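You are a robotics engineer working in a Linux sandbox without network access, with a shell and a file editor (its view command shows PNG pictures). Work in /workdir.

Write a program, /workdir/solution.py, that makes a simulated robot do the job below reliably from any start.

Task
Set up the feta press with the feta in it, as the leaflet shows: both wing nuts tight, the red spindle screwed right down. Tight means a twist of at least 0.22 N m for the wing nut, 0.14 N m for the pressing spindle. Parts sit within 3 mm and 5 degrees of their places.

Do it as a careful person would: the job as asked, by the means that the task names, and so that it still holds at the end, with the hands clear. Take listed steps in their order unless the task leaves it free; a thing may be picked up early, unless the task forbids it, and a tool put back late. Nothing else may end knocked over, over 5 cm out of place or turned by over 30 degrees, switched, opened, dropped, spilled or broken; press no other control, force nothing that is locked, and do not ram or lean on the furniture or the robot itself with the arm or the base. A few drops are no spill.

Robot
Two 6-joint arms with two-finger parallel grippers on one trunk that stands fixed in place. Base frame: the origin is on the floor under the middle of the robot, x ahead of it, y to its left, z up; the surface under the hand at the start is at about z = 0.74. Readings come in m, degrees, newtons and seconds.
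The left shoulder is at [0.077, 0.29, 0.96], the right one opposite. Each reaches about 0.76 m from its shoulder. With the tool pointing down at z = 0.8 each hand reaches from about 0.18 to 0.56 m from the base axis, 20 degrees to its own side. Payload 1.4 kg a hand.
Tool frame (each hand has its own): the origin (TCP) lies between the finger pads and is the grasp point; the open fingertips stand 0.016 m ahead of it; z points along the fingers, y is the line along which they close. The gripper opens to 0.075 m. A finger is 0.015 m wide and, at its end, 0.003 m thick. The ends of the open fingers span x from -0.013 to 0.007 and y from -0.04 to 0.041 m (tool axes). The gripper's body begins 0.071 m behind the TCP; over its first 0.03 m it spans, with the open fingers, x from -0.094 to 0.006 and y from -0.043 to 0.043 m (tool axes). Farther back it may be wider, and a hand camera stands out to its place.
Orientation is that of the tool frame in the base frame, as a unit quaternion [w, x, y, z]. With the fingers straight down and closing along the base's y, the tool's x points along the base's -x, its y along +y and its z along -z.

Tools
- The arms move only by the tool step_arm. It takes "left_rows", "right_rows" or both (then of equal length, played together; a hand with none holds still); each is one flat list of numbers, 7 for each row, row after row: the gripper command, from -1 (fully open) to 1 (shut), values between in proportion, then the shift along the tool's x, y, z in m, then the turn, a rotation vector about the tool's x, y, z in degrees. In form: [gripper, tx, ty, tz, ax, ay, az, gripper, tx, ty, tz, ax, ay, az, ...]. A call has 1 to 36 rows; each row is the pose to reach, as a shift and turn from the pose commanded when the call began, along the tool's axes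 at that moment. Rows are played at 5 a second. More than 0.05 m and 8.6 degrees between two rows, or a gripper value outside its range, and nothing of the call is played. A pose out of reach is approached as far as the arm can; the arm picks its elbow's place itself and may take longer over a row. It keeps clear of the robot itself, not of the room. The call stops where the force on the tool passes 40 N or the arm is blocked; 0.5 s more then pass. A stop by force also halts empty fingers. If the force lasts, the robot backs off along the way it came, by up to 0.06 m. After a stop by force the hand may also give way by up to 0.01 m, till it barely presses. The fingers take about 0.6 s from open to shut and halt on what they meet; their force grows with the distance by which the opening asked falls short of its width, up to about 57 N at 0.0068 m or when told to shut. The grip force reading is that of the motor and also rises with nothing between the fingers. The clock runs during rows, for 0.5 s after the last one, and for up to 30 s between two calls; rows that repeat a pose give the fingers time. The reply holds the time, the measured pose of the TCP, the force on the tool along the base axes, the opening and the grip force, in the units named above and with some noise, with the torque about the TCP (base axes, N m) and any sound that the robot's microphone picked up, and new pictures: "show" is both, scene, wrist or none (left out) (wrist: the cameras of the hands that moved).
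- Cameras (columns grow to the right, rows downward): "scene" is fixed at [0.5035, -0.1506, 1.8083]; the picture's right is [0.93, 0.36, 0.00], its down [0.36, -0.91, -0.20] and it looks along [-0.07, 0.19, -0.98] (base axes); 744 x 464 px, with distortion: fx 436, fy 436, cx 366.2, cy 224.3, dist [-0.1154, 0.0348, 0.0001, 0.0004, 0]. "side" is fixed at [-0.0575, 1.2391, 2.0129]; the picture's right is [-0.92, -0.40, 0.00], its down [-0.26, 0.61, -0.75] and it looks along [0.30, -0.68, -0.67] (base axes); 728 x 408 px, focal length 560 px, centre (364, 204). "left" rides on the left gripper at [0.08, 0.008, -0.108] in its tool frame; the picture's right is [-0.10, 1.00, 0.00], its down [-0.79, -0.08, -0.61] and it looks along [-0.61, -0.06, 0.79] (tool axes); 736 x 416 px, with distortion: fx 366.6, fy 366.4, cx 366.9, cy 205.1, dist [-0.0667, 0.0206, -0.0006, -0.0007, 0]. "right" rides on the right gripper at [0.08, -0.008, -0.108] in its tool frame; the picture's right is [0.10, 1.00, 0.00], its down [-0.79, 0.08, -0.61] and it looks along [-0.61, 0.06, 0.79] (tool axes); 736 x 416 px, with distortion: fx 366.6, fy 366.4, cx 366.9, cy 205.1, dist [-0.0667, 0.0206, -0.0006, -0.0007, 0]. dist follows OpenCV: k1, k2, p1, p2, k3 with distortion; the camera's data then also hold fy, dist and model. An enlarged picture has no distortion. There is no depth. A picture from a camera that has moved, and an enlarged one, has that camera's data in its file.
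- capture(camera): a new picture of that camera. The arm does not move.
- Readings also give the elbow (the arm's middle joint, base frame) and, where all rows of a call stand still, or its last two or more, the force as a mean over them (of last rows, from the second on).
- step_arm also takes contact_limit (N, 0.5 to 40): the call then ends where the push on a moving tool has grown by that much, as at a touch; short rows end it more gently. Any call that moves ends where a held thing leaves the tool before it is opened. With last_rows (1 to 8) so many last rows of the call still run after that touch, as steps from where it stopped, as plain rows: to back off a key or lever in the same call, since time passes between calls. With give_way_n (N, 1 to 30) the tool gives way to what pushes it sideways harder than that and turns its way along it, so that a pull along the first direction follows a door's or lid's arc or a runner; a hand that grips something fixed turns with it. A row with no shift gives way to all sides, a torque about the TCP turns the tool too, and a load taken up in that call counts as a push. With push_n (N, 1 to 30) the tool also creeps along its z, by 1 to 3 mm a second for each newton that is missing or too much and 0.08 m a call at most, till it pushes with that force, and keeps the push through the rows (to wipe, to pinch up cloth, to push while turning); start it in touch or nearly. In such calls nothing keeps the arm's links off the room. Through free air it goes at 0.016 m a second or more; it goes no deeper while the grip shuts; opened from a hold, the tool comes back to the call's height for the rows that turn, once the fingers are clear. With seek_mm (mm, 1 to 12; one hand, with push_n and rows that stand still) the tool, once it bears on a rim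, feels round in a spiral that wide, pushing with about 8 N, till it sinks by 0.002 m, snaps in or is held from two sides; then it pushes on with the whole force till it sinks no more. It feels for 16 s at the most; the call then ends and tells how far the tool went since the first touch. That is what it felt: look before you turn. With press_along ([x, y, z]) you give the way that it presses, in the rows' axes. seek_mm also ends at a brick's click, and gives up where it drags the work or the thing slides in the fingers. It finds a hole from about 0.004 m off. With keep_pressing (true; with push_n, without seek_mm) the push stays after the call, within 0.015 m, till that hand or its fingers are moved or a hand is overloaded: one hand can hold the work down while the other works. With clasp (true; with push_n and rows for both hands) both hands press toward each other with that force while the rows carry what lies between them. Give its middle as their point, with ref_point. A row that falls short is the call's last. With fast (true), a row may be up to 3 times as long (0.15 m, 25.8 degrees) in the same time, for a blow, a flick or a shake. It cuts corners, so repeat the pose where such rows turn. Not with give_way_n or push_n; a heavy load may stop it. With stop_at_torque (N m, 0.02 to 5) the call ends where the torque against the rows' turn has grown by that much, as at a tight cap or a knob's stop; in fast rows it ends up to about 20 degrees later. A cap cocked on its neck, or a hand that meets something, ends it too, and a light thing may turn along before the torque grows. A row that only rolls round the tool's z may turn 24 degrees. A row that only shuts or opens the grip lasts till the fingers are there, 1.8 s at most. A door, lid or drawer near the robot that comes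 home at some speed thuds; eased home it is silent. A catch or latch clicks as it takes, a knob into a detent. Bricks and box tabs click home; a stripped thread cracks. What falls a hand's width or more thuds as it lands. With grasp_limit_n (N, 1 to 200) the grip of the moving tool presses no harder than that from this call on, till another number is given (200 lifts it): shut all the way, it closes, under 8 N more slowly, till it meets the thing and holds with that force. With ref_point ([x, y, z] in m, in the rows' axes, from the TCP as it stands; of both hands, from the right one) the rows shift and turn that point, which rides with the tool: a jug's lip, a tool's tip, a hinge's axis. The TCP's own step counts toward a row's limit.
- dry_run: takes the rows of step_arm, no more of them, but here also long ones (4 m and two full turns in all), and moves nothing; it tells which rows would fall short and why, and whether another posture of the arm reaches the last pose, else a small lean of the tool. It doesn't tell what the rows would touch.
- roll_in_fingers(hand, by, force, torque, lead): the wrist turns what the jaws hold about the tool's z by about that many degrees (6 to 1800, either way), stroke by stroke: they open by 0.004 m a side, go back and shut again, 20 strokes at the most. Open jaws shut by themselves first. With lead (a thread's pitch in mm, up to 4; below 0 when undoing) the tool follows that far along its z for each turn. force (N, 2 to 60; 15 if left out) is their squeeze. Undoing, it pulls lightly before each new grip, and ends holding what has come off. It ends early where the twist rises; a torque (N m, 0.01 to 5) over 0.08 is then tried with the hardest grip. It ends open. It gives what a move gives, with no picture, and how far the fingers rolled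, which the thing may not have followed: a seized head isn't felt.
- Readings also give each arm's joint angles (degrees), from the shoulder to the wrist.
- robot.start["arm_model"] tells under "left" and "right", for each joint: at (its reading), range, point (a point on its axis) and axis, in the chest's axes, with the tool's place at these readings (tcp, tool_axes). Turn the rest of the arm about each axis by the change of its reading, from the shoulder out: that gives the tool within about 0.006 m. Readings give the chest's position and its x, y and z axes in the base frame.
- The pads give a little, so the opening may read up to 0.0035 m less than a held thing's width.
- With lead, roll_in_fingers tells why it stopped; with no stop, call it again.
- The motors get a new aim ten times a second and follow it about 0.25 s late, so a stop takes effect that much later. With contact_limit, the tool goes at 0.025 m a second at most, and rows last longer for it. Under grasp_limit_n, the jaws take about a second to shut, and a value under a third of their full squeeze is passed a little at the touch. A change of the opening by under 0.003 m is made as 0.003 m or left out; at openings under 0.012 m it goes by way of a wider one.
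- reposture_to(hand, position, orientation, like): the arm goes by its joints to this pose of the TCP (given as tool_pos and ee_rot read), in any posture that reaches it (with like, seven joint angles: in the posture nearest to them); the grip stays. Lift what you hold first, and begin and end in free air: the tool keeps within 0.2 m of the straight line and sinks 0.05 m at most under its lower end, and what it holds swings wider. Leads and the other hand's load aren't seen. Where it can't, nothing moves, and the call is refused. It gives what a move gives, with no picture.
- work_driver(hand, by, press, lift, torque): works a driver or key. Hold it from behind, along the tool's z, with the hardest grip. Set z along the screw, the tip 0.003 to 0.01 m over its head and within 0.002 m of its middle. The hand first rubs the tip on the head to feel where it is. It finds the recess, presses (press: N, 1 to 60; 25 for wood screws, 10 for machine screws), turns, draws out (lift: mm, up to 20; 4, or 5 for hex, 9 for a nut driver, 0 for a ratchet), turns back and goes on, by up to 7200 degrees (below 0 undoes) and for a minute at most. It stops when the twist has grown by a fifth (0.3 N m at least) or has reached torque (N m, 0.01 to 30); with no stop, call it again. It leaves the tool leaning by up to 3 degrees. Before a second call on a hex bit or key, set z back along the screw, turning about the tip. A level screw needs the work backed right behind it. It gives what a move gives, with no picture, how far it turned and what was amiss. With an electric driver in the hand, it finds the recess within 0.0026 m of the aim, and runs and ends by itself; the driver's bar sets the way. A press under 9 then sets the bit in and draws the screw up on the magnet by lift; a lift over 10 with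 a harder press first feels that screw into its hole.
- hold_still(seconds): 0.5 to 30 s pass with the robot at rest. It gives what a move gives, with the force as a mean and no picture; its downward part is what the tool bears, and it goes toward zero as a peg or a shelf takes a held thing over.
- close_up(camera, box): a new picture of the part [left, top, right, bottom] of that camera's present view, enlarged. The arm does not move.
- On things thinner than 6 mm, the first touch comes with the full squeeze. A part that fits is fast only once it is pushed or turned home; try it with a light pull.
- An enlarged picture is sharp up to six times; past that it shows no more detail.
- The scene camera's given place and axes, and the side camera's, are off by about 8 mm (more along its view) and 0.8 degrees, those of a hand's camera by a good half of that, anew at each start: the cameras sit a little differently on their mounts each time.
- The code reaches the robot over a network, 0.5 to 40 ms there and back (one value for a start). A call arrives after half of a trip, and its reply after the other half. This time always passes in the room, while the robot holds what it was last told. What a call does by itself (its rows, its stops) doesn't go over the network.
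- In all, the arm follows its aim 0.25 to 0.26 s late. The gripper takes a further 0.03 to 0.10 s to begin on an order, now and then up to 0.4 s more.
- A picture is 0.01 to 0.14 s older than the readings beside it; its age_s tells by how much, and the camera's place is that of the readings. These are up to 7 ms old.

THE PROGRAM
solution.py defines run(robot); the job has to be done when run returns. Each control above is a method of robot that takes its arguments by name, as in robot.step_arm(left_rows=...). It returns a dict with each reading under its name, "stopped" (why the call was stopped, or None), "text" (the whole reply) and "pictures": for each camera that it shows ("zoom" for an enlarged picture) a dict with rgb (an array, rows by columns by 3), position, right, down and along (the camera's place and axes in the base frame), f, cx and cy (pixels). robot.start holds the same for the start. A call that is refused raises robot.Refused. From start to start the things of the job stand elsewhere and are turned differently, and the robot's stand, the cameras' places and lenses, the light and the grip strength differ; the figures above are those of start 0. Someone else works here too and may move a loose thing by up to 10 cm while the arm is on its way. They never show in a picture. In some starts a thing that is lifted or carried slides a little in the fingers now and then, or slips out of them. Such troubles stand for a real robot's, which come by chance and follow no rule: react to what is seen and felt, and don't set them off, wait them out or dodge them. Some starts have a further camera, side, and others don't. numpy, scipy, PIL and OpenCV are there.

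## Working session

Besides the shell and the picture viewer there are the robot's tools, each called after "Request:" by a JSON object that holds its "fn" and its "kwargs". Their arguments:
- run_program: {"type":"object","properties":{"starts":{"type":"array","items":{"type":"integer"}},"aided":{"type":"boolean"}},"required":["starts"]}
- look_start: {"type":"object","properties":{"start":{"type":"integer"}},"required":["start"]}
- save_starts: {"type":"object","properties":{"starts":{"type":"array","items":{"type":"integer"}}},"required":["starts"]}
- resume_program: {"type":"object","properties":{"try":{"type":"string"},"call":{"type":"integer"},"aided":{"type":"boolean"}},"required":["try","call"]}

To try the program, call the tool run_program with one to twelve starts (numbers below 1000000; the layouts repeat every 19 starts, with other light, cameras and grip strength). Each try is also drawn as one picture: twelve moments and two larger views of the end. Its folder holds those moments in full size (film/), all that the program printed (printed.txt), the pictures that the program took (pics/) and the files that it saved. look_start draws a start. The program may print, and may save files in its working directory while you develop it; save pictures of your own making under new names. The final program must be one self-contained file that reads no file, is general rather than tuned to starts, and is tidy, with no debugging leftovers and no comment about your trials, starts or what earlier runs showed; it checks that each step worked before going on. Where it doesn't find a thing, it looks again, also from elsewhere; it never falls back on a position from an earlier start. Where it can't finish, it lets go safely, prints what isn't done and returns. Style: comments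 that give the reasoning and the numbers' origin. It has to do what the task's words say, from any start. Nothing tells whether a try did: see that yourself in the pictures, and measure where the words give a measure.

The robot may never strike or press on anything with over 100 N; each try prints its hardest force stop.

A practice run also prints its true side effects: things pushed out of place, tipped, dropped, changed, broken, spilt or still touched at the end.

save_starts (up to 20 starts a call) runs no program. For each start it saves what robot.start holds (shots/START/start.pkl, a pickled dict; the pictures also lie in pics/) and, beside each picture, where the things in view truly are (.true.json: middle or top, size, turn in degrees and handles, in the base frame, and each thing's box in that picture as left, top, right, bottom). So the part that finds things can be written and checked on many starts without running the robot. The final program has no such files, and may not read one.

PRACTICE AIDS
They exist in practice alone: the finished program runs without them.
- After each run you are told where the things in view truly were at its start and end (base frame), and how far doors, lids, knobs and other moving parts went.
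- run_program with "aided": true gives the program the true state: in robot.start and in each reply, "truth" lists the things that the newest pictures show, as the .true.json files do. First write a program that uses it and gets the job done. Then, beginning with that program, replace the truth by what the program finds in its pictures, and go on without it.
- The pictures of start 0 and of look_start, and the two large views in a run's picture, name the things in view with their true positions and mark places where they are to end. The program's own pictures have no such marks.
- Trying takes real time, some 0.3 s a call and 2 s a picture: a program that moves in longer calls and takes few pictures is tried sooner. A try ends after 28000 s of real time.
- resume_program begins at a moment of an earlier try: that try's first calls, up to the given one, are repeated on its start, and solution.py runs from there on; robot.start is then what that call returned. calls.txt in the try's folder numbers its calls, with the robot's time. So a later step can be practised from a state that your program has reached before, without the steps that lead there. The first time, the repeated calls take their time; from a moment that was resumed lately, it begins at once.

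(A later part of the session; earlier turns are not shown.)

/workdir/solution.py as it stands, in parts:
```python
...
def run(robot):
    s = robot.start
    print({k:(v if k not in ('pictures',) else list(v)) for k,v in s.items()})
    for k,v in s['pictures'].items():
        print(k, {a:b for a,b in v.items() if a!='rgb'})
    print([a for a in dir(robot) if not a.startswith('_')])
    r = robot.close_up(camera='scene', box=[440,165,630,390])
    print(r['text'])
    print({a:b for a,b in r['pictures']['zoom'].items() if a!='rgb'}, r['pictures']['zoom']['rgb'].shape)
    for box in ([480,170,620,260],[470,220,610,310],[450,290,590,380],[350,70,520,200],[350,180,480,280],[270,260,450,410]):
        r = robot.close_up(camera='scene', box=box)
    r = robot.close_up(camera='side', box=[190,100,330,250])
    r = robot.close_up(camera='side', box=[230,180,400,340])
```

```bash
cd /workdir; cat > /tmp/a.py <<'EOF'
import pickle, json, numpy as np, cv2, glob
ims=[]
short={'press base':'base','drip tray':'tray','drain plate':'drain','cheese mould':'mould','feta block':'feta','pressing plate':'plate','cross bar':'bar','spacer tube':'tube','wing nut':'nut','pressing spindle':'spin','green prep board':'G','white prep board':'W','feta press leaflet':'leaf'}
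for s in range(19):
    d=pickle.load(open(f'shots/{s}/start.pkl','rb'))
    p=d['pictures']['scene']
    print('==',s, 'side' in d['pictures'], 'scene',p['position'],p['along'],p['f'],p['rgb'].shape[:2])
    t=json.load(open(f'shots/{s}/pics/000_scene.true.json'))['things']
    out=[]
    for o in t:
        if 'size' not in o: out.append(str(o)); continue
        c=o['centre']
        out.append(f"{short.get(o['name'],o['name'])} {c[0]*1000:.0f},{c[1]*1000:.0f} y{o['yaw']:.0f}"+(f" T{o['tilt']}" if o['tilt'] else '')+(f" z{o['foot_top_z']}" if o['name'] in('press base',) else ''))
    print('  ','; '.join(out))
    im=cv2.resize(p['rgb'],(744,464))[:,:,::-1].copy()
    cv2.putText(im,str(s),(10,30),0,1,(0,0,255),2)
    ims.append(im)
ims.append(ims[0]*0)
for k in range(0,20,4):
    cv2.imwrite(f'pics/ov{k//4}.png',np.vstack([np.hstack(ims[k:k+2]),np.hstack(ims[k+2:k+4])]))
EOF
python3 /tmp/a.py
```

```text
== 0 True scene [ 0.5035 -0.1506  1.8083] [-0.072   0.1851 -0.9801] 436.0 (464, 744)
   base 544,73 y174 z[0.74, 0.874]; tray 620,324 y-80; drain 500,304 y-80; mould 360,324 y87; feta 544,-147 y-89; plate 381,-139 y13; bar 630,-196 y-89; tube 439,425 y-80; tube 538,442 y-80; nut 472,-279 y38 T90; nut 408,-292 y7 T90; spin 571,-251 y-123; G 510,-197 y-89; W 504,340 y-80
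== 1 True scene [ 0.675  -0.1004  1.802 ] [-0.2687  0.1601 -0.9498] 396.3 (464, 744)
   base 513,56 y-3 z[0.74, 0.874]; tray 626,288 y-73; drain 486,323 y-90; mould 358,337 y115; feta 570,-147 y-92; plate 445,-123 y102; bar 654,-200 y-92; tube 446,453 y-90; tube 546,453 y-90; nut 487,-293 y158 T90; nut 393,-272 y-96 T90; spin 572,-267 y-92; G 534,-196 y-92; W 496,358 y-90
== 2 True scene [ 0.5584 -0.0876  1.7381] [-0.2195  0.194  -0.9561] 417.9 (464, 744)
   base 417,95 y14 z[0.74, 0.874]; tray 536,306 y-89; drain 414,303 y-89; mould 275,266 y76; feta 426,-98 y-89; plate 268,-68 y6; bar 511,-147 y-89; tube 371,433 y-89; tube 471,434 y-89; nut 352,-219 y-89; nut 296,-240 y168 T90; spin 407,-258 y141 T90; G 391,-148 y-89; W 423,339 y-89; leaf 734,63 y-82; {'name': 'red lead', 'centre': [0.556, -0.41, 0.743], 'corners': [[0.642, -0.448, 0.747], [0.642, -0.373, 0.747], [0.507, -0.374, 0.742], [0.502, -0.443, 0.742]], 'top_z': 0.747, 'box': [232, 413, 298, 479]}
== 3 True scene [0.6196 0.1794 1.825 ] [-0.2483 -0.0342 -0.9681] 560.5 (464, 744)
   base 449,161 y47 z[0.74, 0.874]; tray 581,439 y-87; drain 459,434 y-87; mould 338,400 y49; feta 450,-46 y-165; plate 298,-89 y-105; bar 565,-126 y-84; tube 413,562 y-87; tube 513,566 y-87; nut 420,-195 y-154 T90; nut 328,-179 y18 T90; spin 492,-204 y-84; G 445,-139 y-84; W 467,469 y-87; leaf 752,103 y-88; {'name': 'red lead', 'centre': [0.606, -0.36, 0.743], 'corners': [[0.692, -0.398, 0.747], [0.692, -0.322, 0.747], [0.557, -0.324, 0.742], [0.552, -0.393, 0.742]], 'top_z': 0.747, 'box': [56, 285, 120, 368]}
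== 4 True scene [0.184  0.1233 1.842 ] [ 0.1811 -0.103  -0.9781] 465.4 (464, 744)
   base 495,131 y162 z[0.74, 0.874]; tray 578,359 y-93; drain 456,365 y-93; mould 336,437 y-138; feta 509,-97 y-94; plate 410,-77 y-36; bar 590,-153 y-94; tube 423,497 y-93; tube 523,492 y-93; nut 422,-244 y-158 T90; nut 356,-208 y-94; spin 461,-184 y166 T90; W 468,400 y-93; {'name': 'red lead', 'centre': [0.606, -0.41, 0.743], 'corners': [[0.692, -0.448, 0.747], [0.692, -0.373, 0.747], [0.557, -0.374, 0.742], [0.552, -0.443, 0.742]], 'top_z': 0.747, 'box': [433, 42, 487, 99]}; G 471,-145 y-94; {'name': 'blue lead', 'centre': [0.606, -0.56, 0.743], 'corners': [[0.692, -0.598, 0.747], [0.692, -0.523, 0.747], [0.563, -0.512, 0.742], [0.569, -0.61, 0.742]], 'top_z': 0.747, 'box': [479, 19, 534, 74]}
== 5 True scene [ 0.5882 -0.1158  2.166 ] [-0.1262  0.1673 -0.9778] 548.3 (464, 744)
   base 426,118 y19 z[0.74, 0.874]; tray 519,356 y-92; drain 397,360 y-92; mould 272,354 y162; feta 446,-85 y99; plate 327,-36 y-18 T15; bar 544,-184 y-94; tube 361,492 y-92; tube 461,488 y-92; nut 380,-244 y-94; nut 290,-236 y161 T90; spin 460,-249 y-94; W 408,395 y-92; G 424,-177 y-94
== 6 True scene [0.2458 0.1572 1.8408] [ 0.168  -0.1309 -0.977 ] 487.4 (464, 744)
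   base 555,138 y-179 z[0.74, 0.874]; tray 643,363 y-90; drain 515,304 y-96; mould 378,426 y104; feta 538,-104 y-89; plate 399,-47 y-65; bar 624,-153 y-89; tube 482,493 y-90; tube 582,493 y-90; nut 452,-169 y138 T90; nut 435,-249 y-88 T90; spin 545,-224 y-89; W 531,398 y-90; G 504,-155 y-89; {'name': 'red lead', 'centre': [0.656, -0.41, 0.743], 'corners': [[0.742, -0.448, 0.747], [0.742, -0.372, 0.747], [0.607, -0.374, 0.742], [0.602, -0.443, 0.742]], 'top_z': 0.747, 'box': [402, 32, 459, 87]}
== 7 True scene [0.134  0.3369 1.8386] [ 0.2023 -0.131  -0.9705] 390.1 (464, 744)
   base 525,189 y-165 z[0.74, 0.874]; tray 630,483 y0; drain 471,406 y-90; mould 351,519 y60; feta 528,-19 y-86; plate 325,-217 y98 T18; bar 616,-63 y-86; tube 431,537 y-90; tube 531,536 y-90; nut 459,-72 y-70 T90; nut 391,-148 y-86; spin 553,-111 y94 T90; W 481,441 y-90; {'name': 'red lead', 'centre': [0.656, -0.36, 0.743], 'corners': [[0.742, -0.398, 0.747], [0.742, -0.323, 0.747], [0.607, -0.324, 0.742], [0.602, -0.393, 0.742]], 'top_z': 0.747, 'box': [432, 36, 475, 78]}; {'name': 'blue lead', 'centre': [0.656, -0.51, 0.743], 'corners': [[0.742, -0.548, 0.747], [0.742, -0.473, 0.747], [0.613, -0.462, 0.742], [0.619, -0.56, 0.742]], 'top_z': 0.747, 'box': [467, 18, 510, 59]}
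== 8 True scene [0.1378 0.1847 1.8704] [ 0.137  -0.0527 -0.9892] 448.2 (464, 744)
   base 385,229 y-154 z[0.74, 0.874]; tray 508,477 y-90; drain 386,478 y-90; mould 270,422 y-105; feta 450,40 y146; plate 329,44 y105; bar 551,-53 y-92; tube 347,608 y-90; tube 447,608 y-90; nut 371,-45 y23 T90; nut 334,-145 y-159 T90; spin 482,-148 y96 T90; {'name': 'red lead', 'centre': [0.556, -0.31, 0.743], 'corners': [[0.642, -0.348, 0.747], [0.642, -0.273, 0.747], [0.507, -0.274, 0.742], [0.502, -0.343, 0.742]], 'top_z': 0.747, 'box': [459, 51, 507, 106]}; {'name': 'blue lead', 'centre': [0.556, -0.46, 0.743], 'corners': [[0.642, -0.498, 0.747], [0.642, -0.423, 0.747], [0.513, -0.412, 0.742], [0.519, -0.51, 0.742]], 'top_z': 0.747, 'box': [508, 35, 556, 89]}; W 397,513 y-90; G 431,-49 y-92
== 9 True scene [0.7834 0.1481 1.7736] [-0.3308  0.0031 -0.9437] 565.4 (464, 744)
   base 536,152 y9 z[0.74, 0.874]; tray 657,479 y125; drain 494,395 y-90; mould 372,355 y-22; feta 459,-50 y-134; plate 373,-216 y79; bar 619,-104 y-90; tube 454,525 y-90; tube 554,524 y-90; nut 459,-173 y-90; nut 360,-108 y148 T90; spin 533,-207 y-113 T90; G 499,-104 y-90; W 504,429 y-90
== 10 True scene [0.6907 0.1534 1.7603] [-0.3094 -0.1637 -0.9368] 449.8 (464, 744)
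   base 499,29 y-7 z[0.74, 0.874]; tray 566,244 y-100; drain 445,265 y-100; mould 319,203 y-84; feta 495,-195 y-81; plate 370,-187 y-50; bar 587,-231 y-81; tube 428,399 y-100; tube 526,383 y-100; nut 422,-353 y121 T90; nut 397,-305 y14 T90; spin 490,-314 y7 T90; G 468,-250 y-81; W 461,298 y-100; {'name': 'red lead', 'centre': [0.606, -0.51, 0.743], 'corners': [[0.692, -0.548, 0.747], [0.692, -0.473, 0.747], [0.557, -0.474, 0.742], [0.552, -0.543, 0.742]], 'top_z': 0.747, 'box': [119, 204, 176, 266]}
== 11 True scene [0.7268 0.0612 1.7873] [-0.3452 -0.0661 -0.9362] 493.7 (464, 744)
   base 439,16 y-1 z[0.74, 0.874]; tray 588,275 y-86; drain 466,267 y-86; mould 351,296 y65; feta 501,-201 y-135; plate 381,-162 y120; bar 571,-278 y-102; tube 417,394 y-86; tube 517,401 y-86; nut 373,-313 y52 T90; nut 332,-300 y-102; spin 429,-328 y144 T90; G 454,-254 y-102; W 474,302 y-86
== 12 True scene [ 0.0731 -0.2614  2.118 ] [ 0.234   0.2487 -0.9399] 581.0 (464, 744)
   base 466,125 y-4 z[0.74, 0.874]; tray 638,373 y-149 T7; drain 447,300 y-90; mould 309,275 y12; feta 297,-223 y92 T16; plate 360,-83 y-84 T11; bar 601,-206 y-86; tube 407,430 y-90; tube 507,430 y-90; nut 417,-196 y175 T90; nut 396,-237 y11 T90; spin 507,-248 y-72 T90; G 481,-214 y-86; W 457,335 y-90
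== 13 True scene [0.136  0.0656 1.8997] [ 0.2929  0.0395 -0.9553] 551.1 (464, 744)
   base 452,199 y-170 z[0.74, 0.874]; tray 593,486 y91; drain 439,385 y91; mould 316,530 y74; feta 492,-5 y-90; plate 297,41 y-73; bar 577,-55 y-90; tube 428,606 y-96; tube 527,596 y-96; nut 425,-52 y-115 T90; nut 325,-46 y-43 T90; spin 446,-154 y-93 T90; W 468,507 y-96; {'name': 'red lead', 'centre': [0.606, -0.31, 0.743], 'corners': [[0.692, -0.348, 0.747], [0.692, -0.273, 0.747], [0.557, -0.274, 0.742], [0.552, -0.343, 0.742]], 'top_z': 0.747, 'box': [530, 159, 583, 226]}; {'name': 'blue lead', 'centre': [0.606, -0.46, 0.743], 'corners': [[0.692, -0.498, 0.747], [0.692, -0.423, 0.747], [0.563, -0.412, 0.742], [0.569, -0.51, 0.742]], 'top_z': 0.747, 'box': [594, 167, 647, 233]}; G 457,-55 y-90
== 14 True scene [ 0.2479 -0.1886  1.7819] [ 0.1376  0.2507 -0.9582] 447.6 (464, 744)
   base 507,80 y-24 z[0.74, 0.874]; tray 614,296 y-102; drain 495,321 y-102; mould 369,335 y105; feta 304,-283 y-76; plate 329,-127 y57; bar 615,-199 y-82; tube 482,456 y-102; tube 579,436 y-102; nut 506,-196 y83 T90; nut 399,-255 y170 T90; spin 562,-304 y108 T90; G 496,-215 y-82; W 511,353 y-102
== 15 True scene [0.6731 0.2788 1.7724] [-0.3141 -0.0931 -0.9448] 525.8 (464, 744)
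   base 392,158 y164 z[0.74, 0.874]; tray 562,464 y-87; drain 437,381 y-101; mould 300,508 y-78; feta 443,-60 y-90; plate 305,-6 y-149; bar 528,-110 y-90; tube 361,530 y-85; tube 461,539 y-85; nut 368,-179 y-90; nut 277,-147 y-134 T90; spin 448,-180 y-90; G 408,-109 y-90; W 419,440 y-85; leaf 734,228 y-88
== 16 True scene [ 0.0776 -0.0595  2.2154] [ 0.2513  0.1079 -0.9619] 581.0 (464, 744)
   base 540,135 y180 z[0.74, 0.874]; tray 654,421 y-4 T9; drain 478,367 y-89; mould 348,470 y170; feta 559,-90 y-101; plate 428,-33 y149; bar 633,-155 y-101; tube 435,496 y-89; tube 535,498 y-89; nut 448,-200 y35 T90; nut 394,-180 y-101; spin 511,-232 y-110 T90; W 487,402 y-89; {'name': 'red lead', 'centre': [0.656, -0.41, 0.743], 'corners': [[0.742, -0.448, 0.747], [0.742, -0.373, 0.747], [0.607, -0.374, 0.742], [0.602, -0.443, 0.742]], 'top_z': 0.747, 'box': [536, 202, 582, 260]}; G 515,-132 y-101
== 17 True scene [ 0.4386 -0.0503  2.2037] [-0.0723  0.1055 -0.9918] 478.6 (464, 744)
   base 450,25 y-94 z[0.74, 0.874]; tray 559,322 y-76; drain 395,268 y89; mould 256,385 y-123; feta 268,-234 y82; plate 409,-195 y20; bar 547,-243 y-87; tube 349,377 y-91; tube 449,376 y-91; nut 385,-346 y51 T90; nut 354,-293 y31 T90; spin 471,-317 y-87; G 427,-250 y-87; W 398,282 y-91
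== 18 True scene [ 0.3448 -0.227   2.16  ] [ 0.0135  0.1682 -0.9857] 529.9 (464, 744)
   base 409,-7 y2 z[0.74, 0.874]; tray 473,206 y-97; drain 336,253 y118; mould 536,344 y164 T9; feta 409,-228 y-95; plate 251,-199 y109; bar 489,-285 y-95; tube 328,354 y-97; tube 427,342 y-97; nut 304,-301 y9 T90; nut 241,-311 y42 T90; spin 411,-396 y133 T90; W 366,254 y-97; G 370,-275 y-95; leaf 675,28 y-91
```

View /workdir/pics/ov0.png

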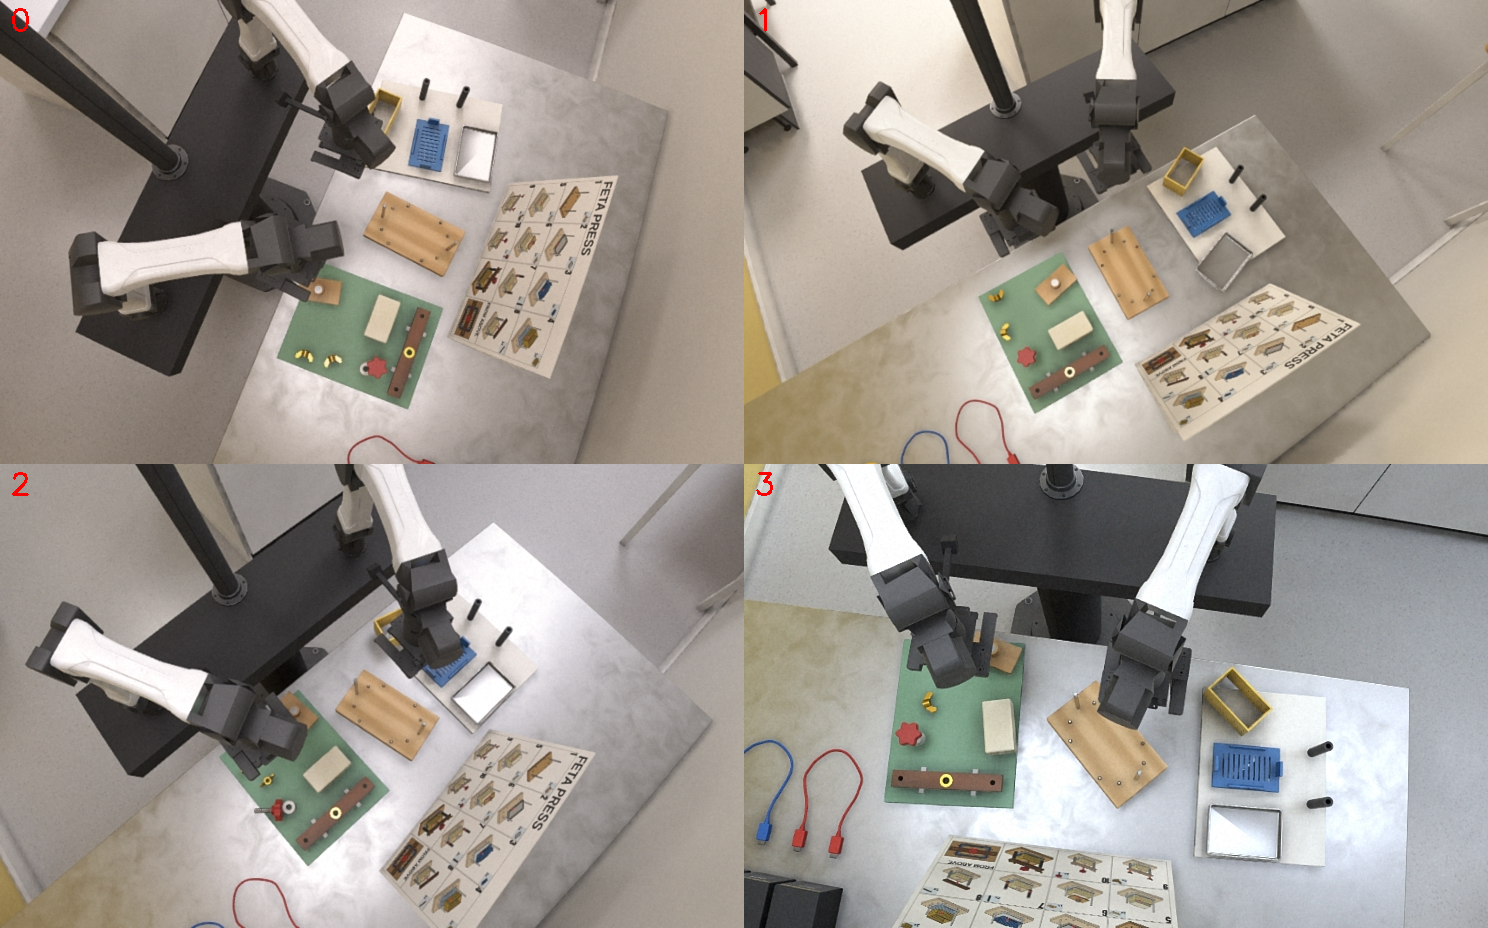

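View /workdir/pics/ov1.png

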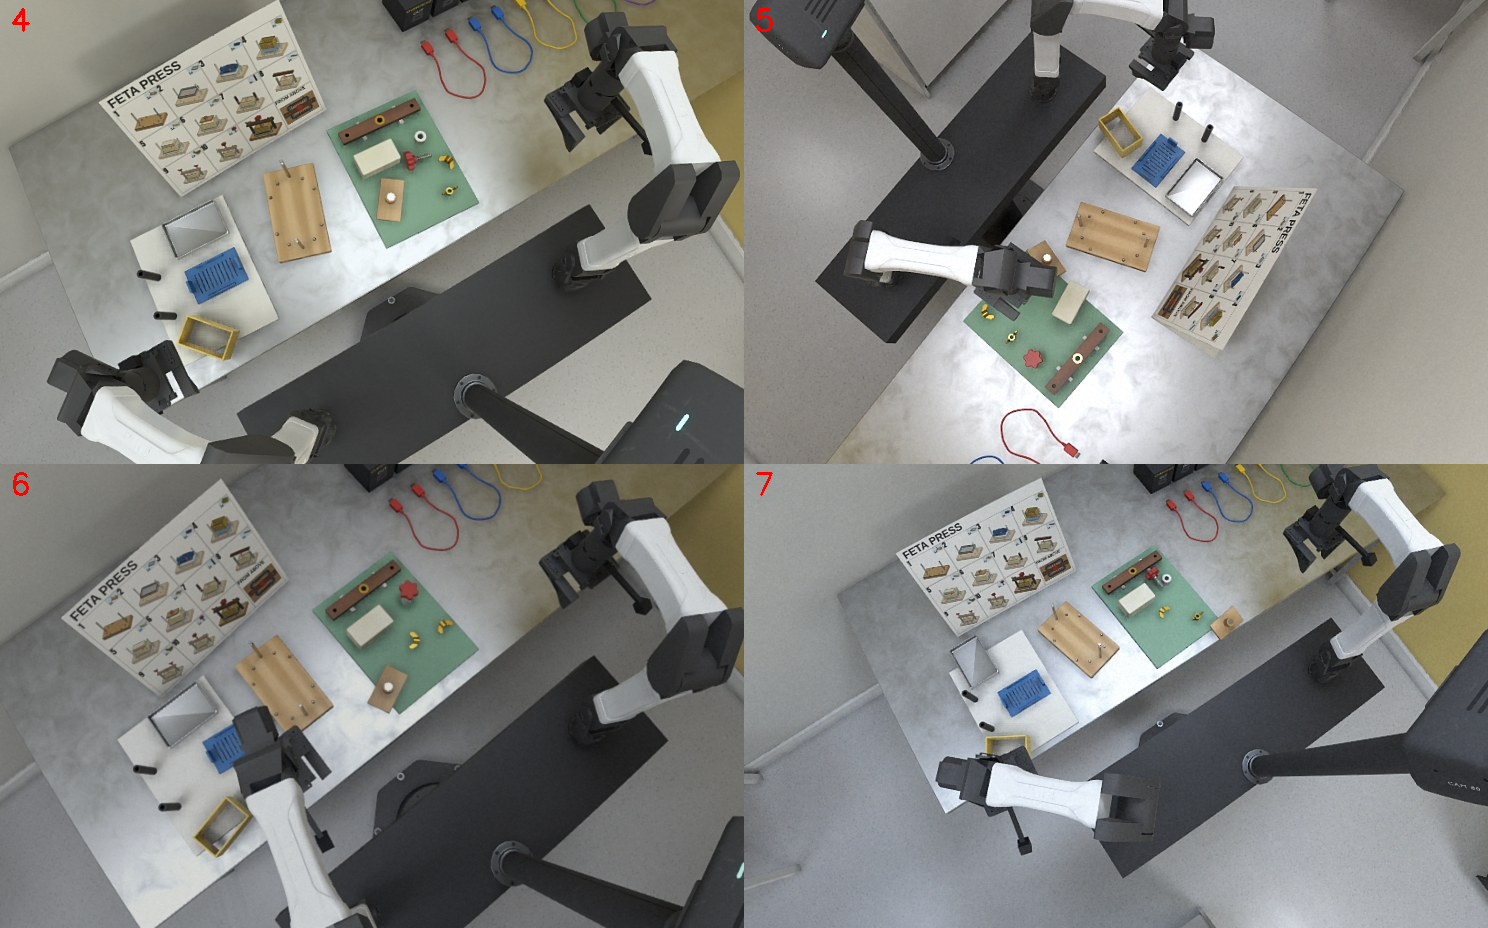

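View /workdir/pics/ov3.png

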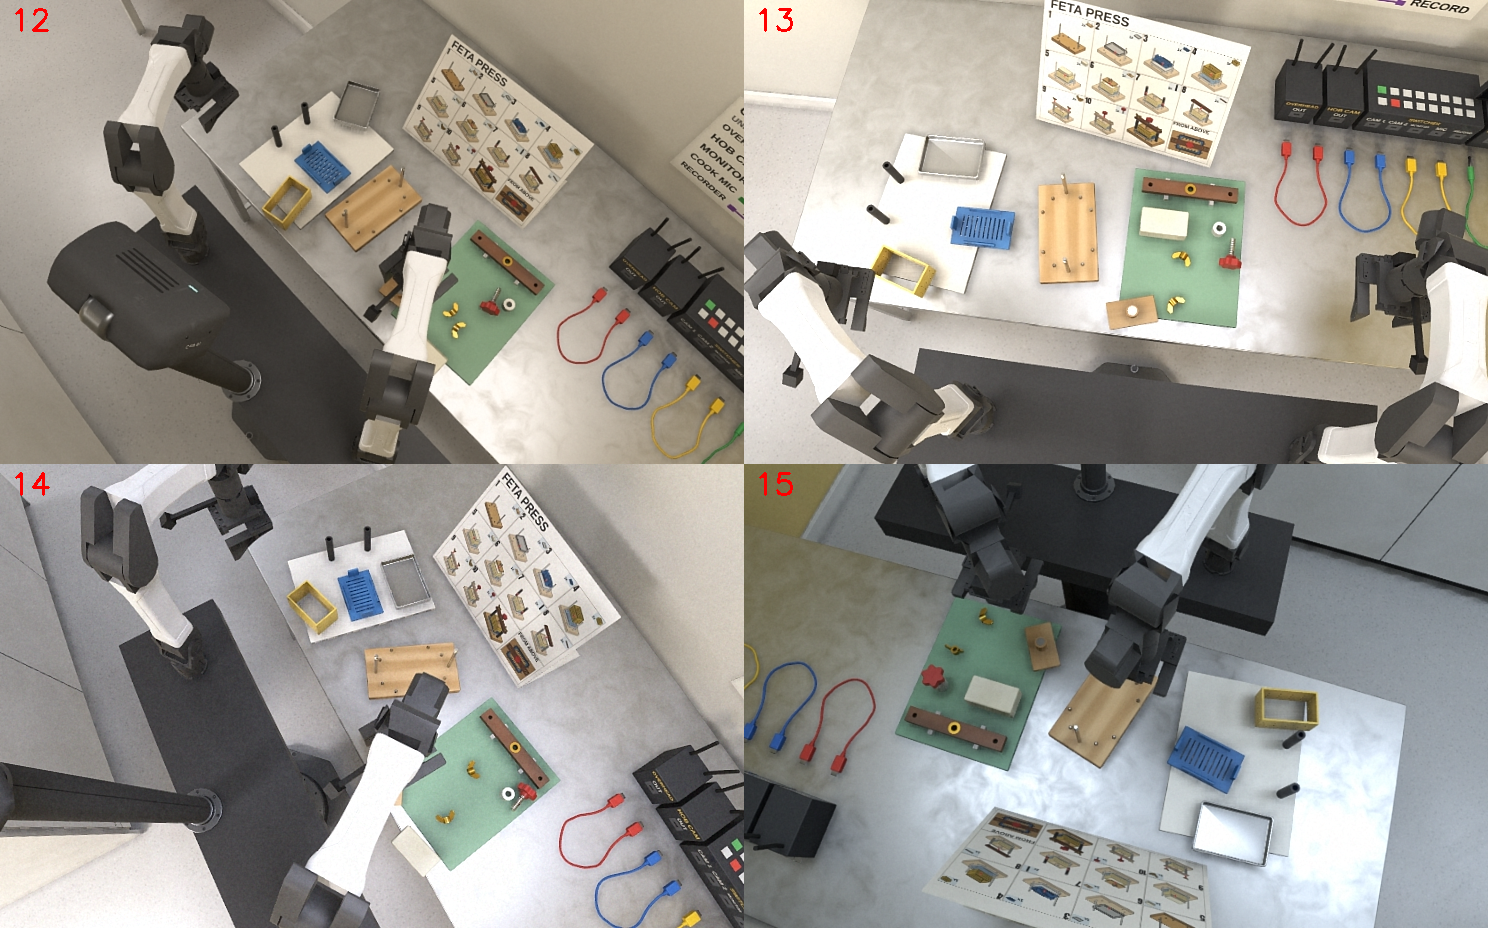

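View /workdir/pics/ov4.png

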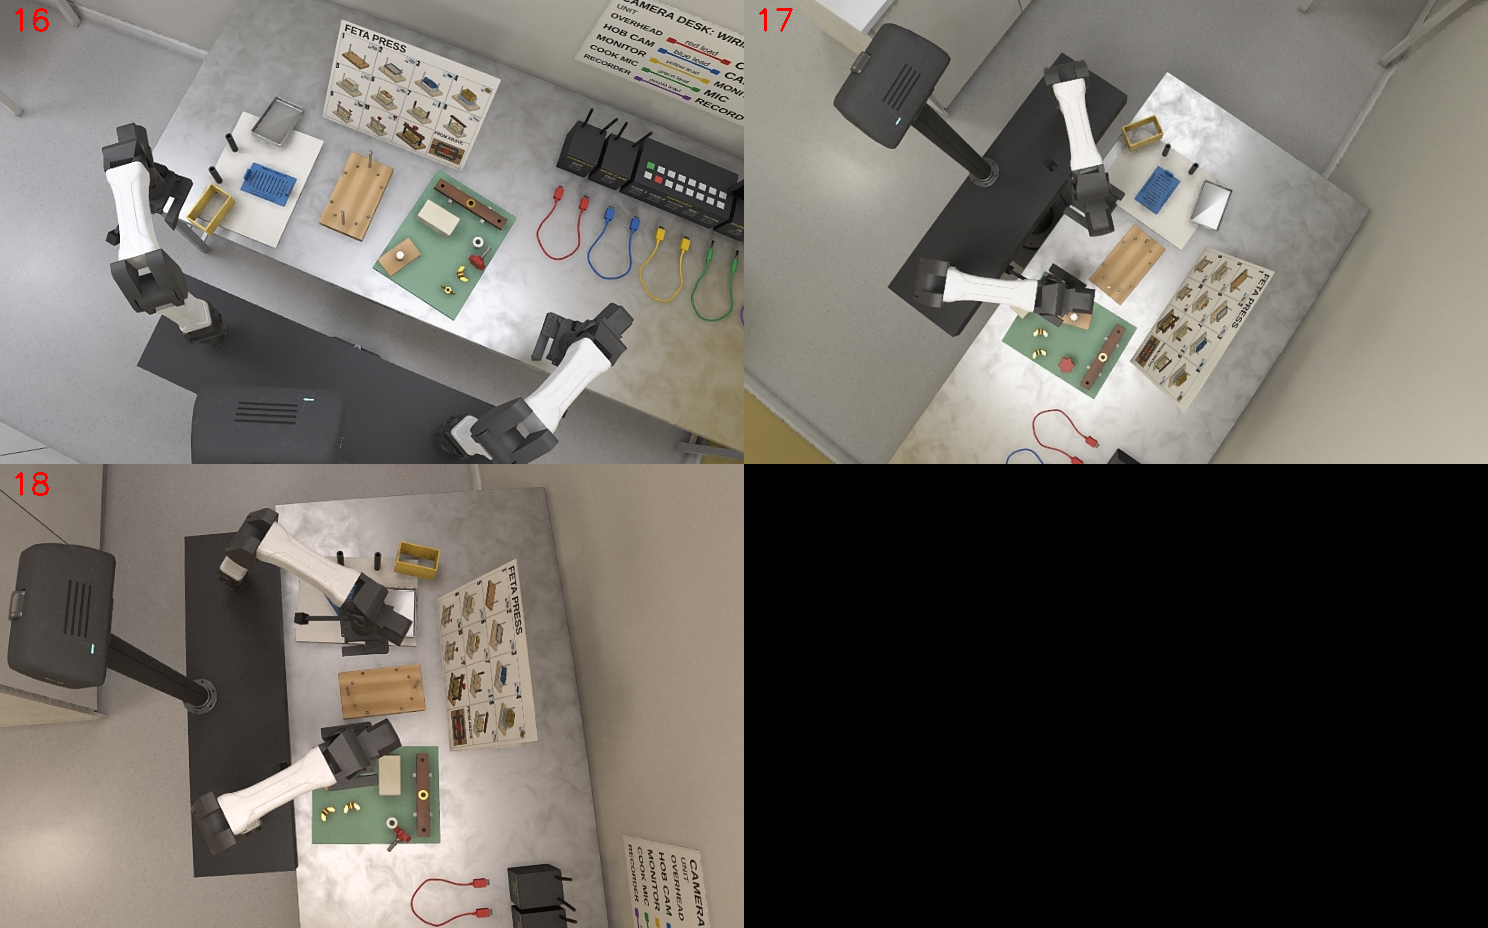

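```bash
mkdir -p /workdir/dev; cd /workdir; cat > solution.py <<'EOF'
import os, sys, time, pickle
import numpy as np
from scipy.spatial.transform import Rotation as Ro
def pose(r,h):
    T=np.eye(4); q=r[h+'_ee_rot']; T[:3,:3]=Ro.from_quat([q[1],q[2],q[3],q[0]]).as_matrix(); T[:3,3]=r[h+'_tool_pos']; return T
def mk(p,R):
    T=np.eye(4);T[:3,:3]=R;T[:3,3]=p;return T
DOWN=np.diag([-1.,1,-1])
def rot(ax,d): return Ro.from_euler(ax,d,degrees=True).as_matrix()
def run(robot):
    print(os.getcwd(), os.listdir('.'), os.path.exists('/workdir/dev'), os.cpu_count(), sys.version)
    t=time.time(); a=np.random.rand(800,800); [a@a for _ in range(10)]; print('matmul',time.time()-t)
    cmd={h:pose(robot.start,h) for h in('left','right')}
    grip={'left':-1,'right':-1}
    def go(h,T,g=None,**kw):
        if g is not None: grip[h]=g
        D=np.linalg.inv(cmd[h])@T; rv=Ro.from_matrix(D[:3,:3]).as_rotvec(degrees=True)
        n=int(max(2,np.ceil(np.linalg.norm(D[:3,3])/0.03),np.ceil(np.linalg.norm(rv)/7)))
        rows=[]
        for i in list(range(1,n+1))+[n,n]: rows+=[grip[h],*(D[:3,3]*i/n),*(rv*i/n)]
        t=time.time()
        r=robot.step_arm(**{h+'_rows':[float(x) for x in rows]},**kw); cmd[h]=T
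        M=pose(r,h)
        print(h,'err mm',np.round((M[:3,3]-T[:3,3])*1000,1),'deg',np.round(Ro.from_matrix(M[:3,:3]@T[:3,:3].T).as_rotvec(degrees=True),1),r['stopped'],r[h+'_wrist_force'],r[h+'_joint angles'],round(time.time()-t,2))
        return r
    r=go('left',mk([0.25,0.3,1.0],DOWN),show='wrist')
    print(r['text']); print(r.keys()); print({k:v for k,v in r['pictures']['left'].items() if k!='rgb'})
    print(robot.dry_run(left_rows=[-1,-0.5,0,0,0,0,0])['text'])
    T=mk([0.40,-0.1,0.9],DOWN)
    go('right',T)
    for ax in range(3):
        for k in [1,1,1,1,1,1,1,1,-1,-1,-1,-1,-1,-1,-1,-1]:
            T=T.copy(); T[ax,3]+=0.001*k
            r=go('right',T)
    # gripper portraits: right tool horizontal, seen from above by the scene camera
    for R,g in [(rot('z',90)@rot('y',-90)@DOWN,-1),(rot('z',90)@rot('y',-90)@DOWN,1),(rot('z',90)@rot('y',-90)@DOWN@rot('z',-90),1),(rot('z',90)@rot('y',-90)@DOWN@rot('z',-90),-1)]:
        r=go('right',mk([0.42,-0.02,1.15],R),g,show='both')
        p=r['pictures']['scene']; M=pose(r,'right'); c=M[:3,3]-0.08*M[:3,2]-p['position']
        u=p['cx']+p['f']*(c@p['right'])/(c@p['along']); v=p['cy']+p['f']*(c@p['down'])/(c@p['along'])
        t=time.time()
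        robot.close_up(camera='scene',box=[int(u-140),int(v-90),int(u+140),int(v+90)]); print('zoom',time.time()-t)
EOF
```

```text
(no output)
```

Request:
{"fn": "run_program", "kwargs": {"starts": [0]}}

```text
start 0: the program ran to its end; ended at 80 s after 59 calls; force stops 0; side effects: none; picture: runs/003_start0/film.png
truly, at the start (base frame, m): press base middle [0.544, 0.073, 0.807], turned 174.0 degrees; drip tray middle [0.62, 0.324, 0.761], turned -80.0 degrees; drain plate middle [0.5, 0.304, 0.766], turned -80.0 degrees; cheese mould middle [0.36, 0.324, 0.779], turned 87.0 degrees; feta block middle [0.544, -0.147, 0.772], turned -89.0 degrees; pressing plate middle [0.381, -0.139, 0.767], turned 13.0 degrees; cross bar middle [0.63, -0.196, 0.769], turned -89.0 degrees; spacer tube middle [0.439, 0.425, 0.795], turned -80.0 degrees; spacer tube middle [0.538, 0.442, 0.795], turned -80.0 degrees; wing nut middle [0.472, -0.279, 0.76], turned 38.0 degrees; wing nut middle [0.408, -0.292, 0.76], turned 7.0 degrees; pressing spindle middle [0.571, -0.251, 0.783], turned -123.0 degrees; green prep board middle [0.51, -0.197, 0.757], turned -89.0 degrees; white prep board middle [0.504, 0.34, 0.753], turned -80.0 degrees
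truly, at the end (base frame, m): press base middle [0.544, 0.073, 0.807], turned 174.0 degrees; drip tray middle [0.62, 0.324, 0.761], turned -80.0 degrees; drain plate middle [0.5, 0.304, 0.766], turned -80.0 degrees; cheese mould middle [0.36, 0.324, 0.779], turned 87.0 degrees; feta block middle [0.544, -0.147, 0.772], turned -89.0 degrees; pressing plate middle [0.381, -0.139, 0.767], turned 13.0 degrees; cross bar middle [0.63, -0.196, 0.769], turned -89.0 degrees; spacer tube middle [0.439, 0.425, 0.795], turned -80.0 degrees; spacer tube middle [0.538, 0.442, 0.795], turned -80.0 degrees; wing nut middle [0.472, -0.279, 0.76], turned 38.0 degrees; wing nut middle [0.408, -0.292, 0.76], turned 7.0 degrees; pressing spindle middle [0.571, -0.251, 0.783], turned -123.0 degrees; white prep board middle [0.504, 0.34, 0.753], turned -80.0 degrees
, 27.9] 1.13
right err mm [-0.2  0.6 -1. ] deg [-0.2  0.1 -0.2] None [1.4, 1.0, -0.1] [27.6, 38.1, 0.0, 71.9, 70.2, 90.1, 27.9] 1.15
right err mm [ 0.6  1.4 -0.4] deg [-0.1 -0.1 -0.2] None [-0.3, 0.4, -0.6] [27.6, 38.2, 0.0, 71.4, 70.4, 90.1, 27.9] 1.59
right err mm [ 0.2  0.8 -1.3] deg [-0.1  0.  -0.2] None [1.2, 0.3, -0.9] [27.6, 38.1, 0.0, 71.6, 70.5, 90.1, 27.8] 1.0
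right err mm [ 0.8  0.3 -1.6] deg [-0.1  0.  -0.2] None [0.2, -0.4, -1.1] [27.5, 38.1, 0.0, 71.4, 70.6, 90.1, 27.8] 0.87
right err mm [ 0.9  0.5 -1.2] deg [-0.1 -0.1 -0.2] None [1.2, 0.5, -0.1] [27.5, 38.0, 0.0, 71.2, 70.7, 90.1, 27.8] 0.97
right err mm [ 0.3  0.5 -1.7] deg [-0.1  0.  -0.2] None [0.1, 0.1, -2.1] [27.6, 38.0, 0.0, 71.1, 71.0, 90.1, 27.8] 1.59
right err mm [ 0.2  0.7 -2. ] deg [-0.1  0.  -0.2] None [-0.8, -0.8, -1.1] [27.6, 38.0, 0.0, 70.9, 71.1, 90.1, 27.8] 1.22
right err mm [ 0.7  0.4 -0.5] deg [-0.1  0.  -0.2] None [-1.1, 0.3, -0.6] [27.6, 38.0, 0.0, 70.4, 71.6, 90.1, 27.8] 1.29
right err mm [ 0.1  0.3 -0.5] deg [-0.2  0.1 -0.2] None [1.0, 1.1, 0.2] [27.6, 37.9, 0.0, 70.7, 71.5, 90.1, 27.8] 1.29
right err mm [-0.4  0.1 -0.3] deg [-0.2  0.2 -0.2] None [0.5, 1.0, 0.1] [27.6, 37.9, 0.0, 70.8, 71.5, 90.1, 27.8] 1.84
right err mm [-0.2 -0.2  0.8] deg [-0.2  0.2 -0.2] None [0.8, 0.7, 0.1] [27.5, 38.0, 0.0, 70.8, 71.5, 90.1, 27.7] 1.24
right err mm [-0.5 -0.2  0.3] deg [-0.2  0.2 -0.2] None [0.6, 0.0, 0.9] [27.5, 37.9, 0.0, 71.2, 71.1, 90.1, 27.7] 1.41
right err mm [-0.6 -0.3 -0.3] deg [-0.2  0.2 -0.2] None [0.7, 0.1, -0.4] [27.6, 37.9, 0.0, 71.6, 70.7, 90.1, 27.7] 1.4
right err mm [-0.6 -0.4 -0.2] deg [-0.2  0.1 -0.2] None [0.5, 0.7, 0.5] [27.6, 37.9, 0.0, 71.8, 70.5, 90.1, 27.7] 1.88
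right err mm [-0.6 -0.4  0.8] deg [-0.2  0.1 -0.2] None [0.1, 0.2, 0.5] [27.6, 37.9, 0.0, 71.8, 70.5, 90.1, 27.7] 1.27
right err mm [-0.1 -0.2  1.4] deg [-0.2  0.1 -0.2] None [-1.4, 0.4, 0.6] [27.5, 38.0, 0.0, 71.8, 70.4, 90.1, 27.7] 1.1
right err mm [0.1 0.2 1.1] deg [ 0.  -0.  -0.2] None [-0.8, -0.2, -0.4] [17.6, 7.1, 0.0, 102.9, -20.1, 17.7, 0.2] 4.72
zoom 0.7883262634277344
right err mm [-0.5  0.8  0. ] deg [0.  0.1 0.1] None [1.6, -0.9, 0.8] [17.7, 7.1, 0.0, 103.0, -20.2, 17.6, 0.2] 2.64
zoom 0.7418920993804932
right err mm [-0.2  0.7 -0.5] deg [0.  0.2 0.1] None [0.3, 0.7, 0.7] [19.9, 0.2, 0.0, 120.6, -30.8, 19.8, -89.8] 4.04
zoom 0.7163591384887695
right err mm [ 0.   0.4 -0.4] deg [0.  0.3 0. ] None [-0.6, -0.4, -0.3] [19.9, 0.2, 0.0, 120.6, -30.8, 19.8, -89.8] 2.94
zoom 0.7425265312194824
```

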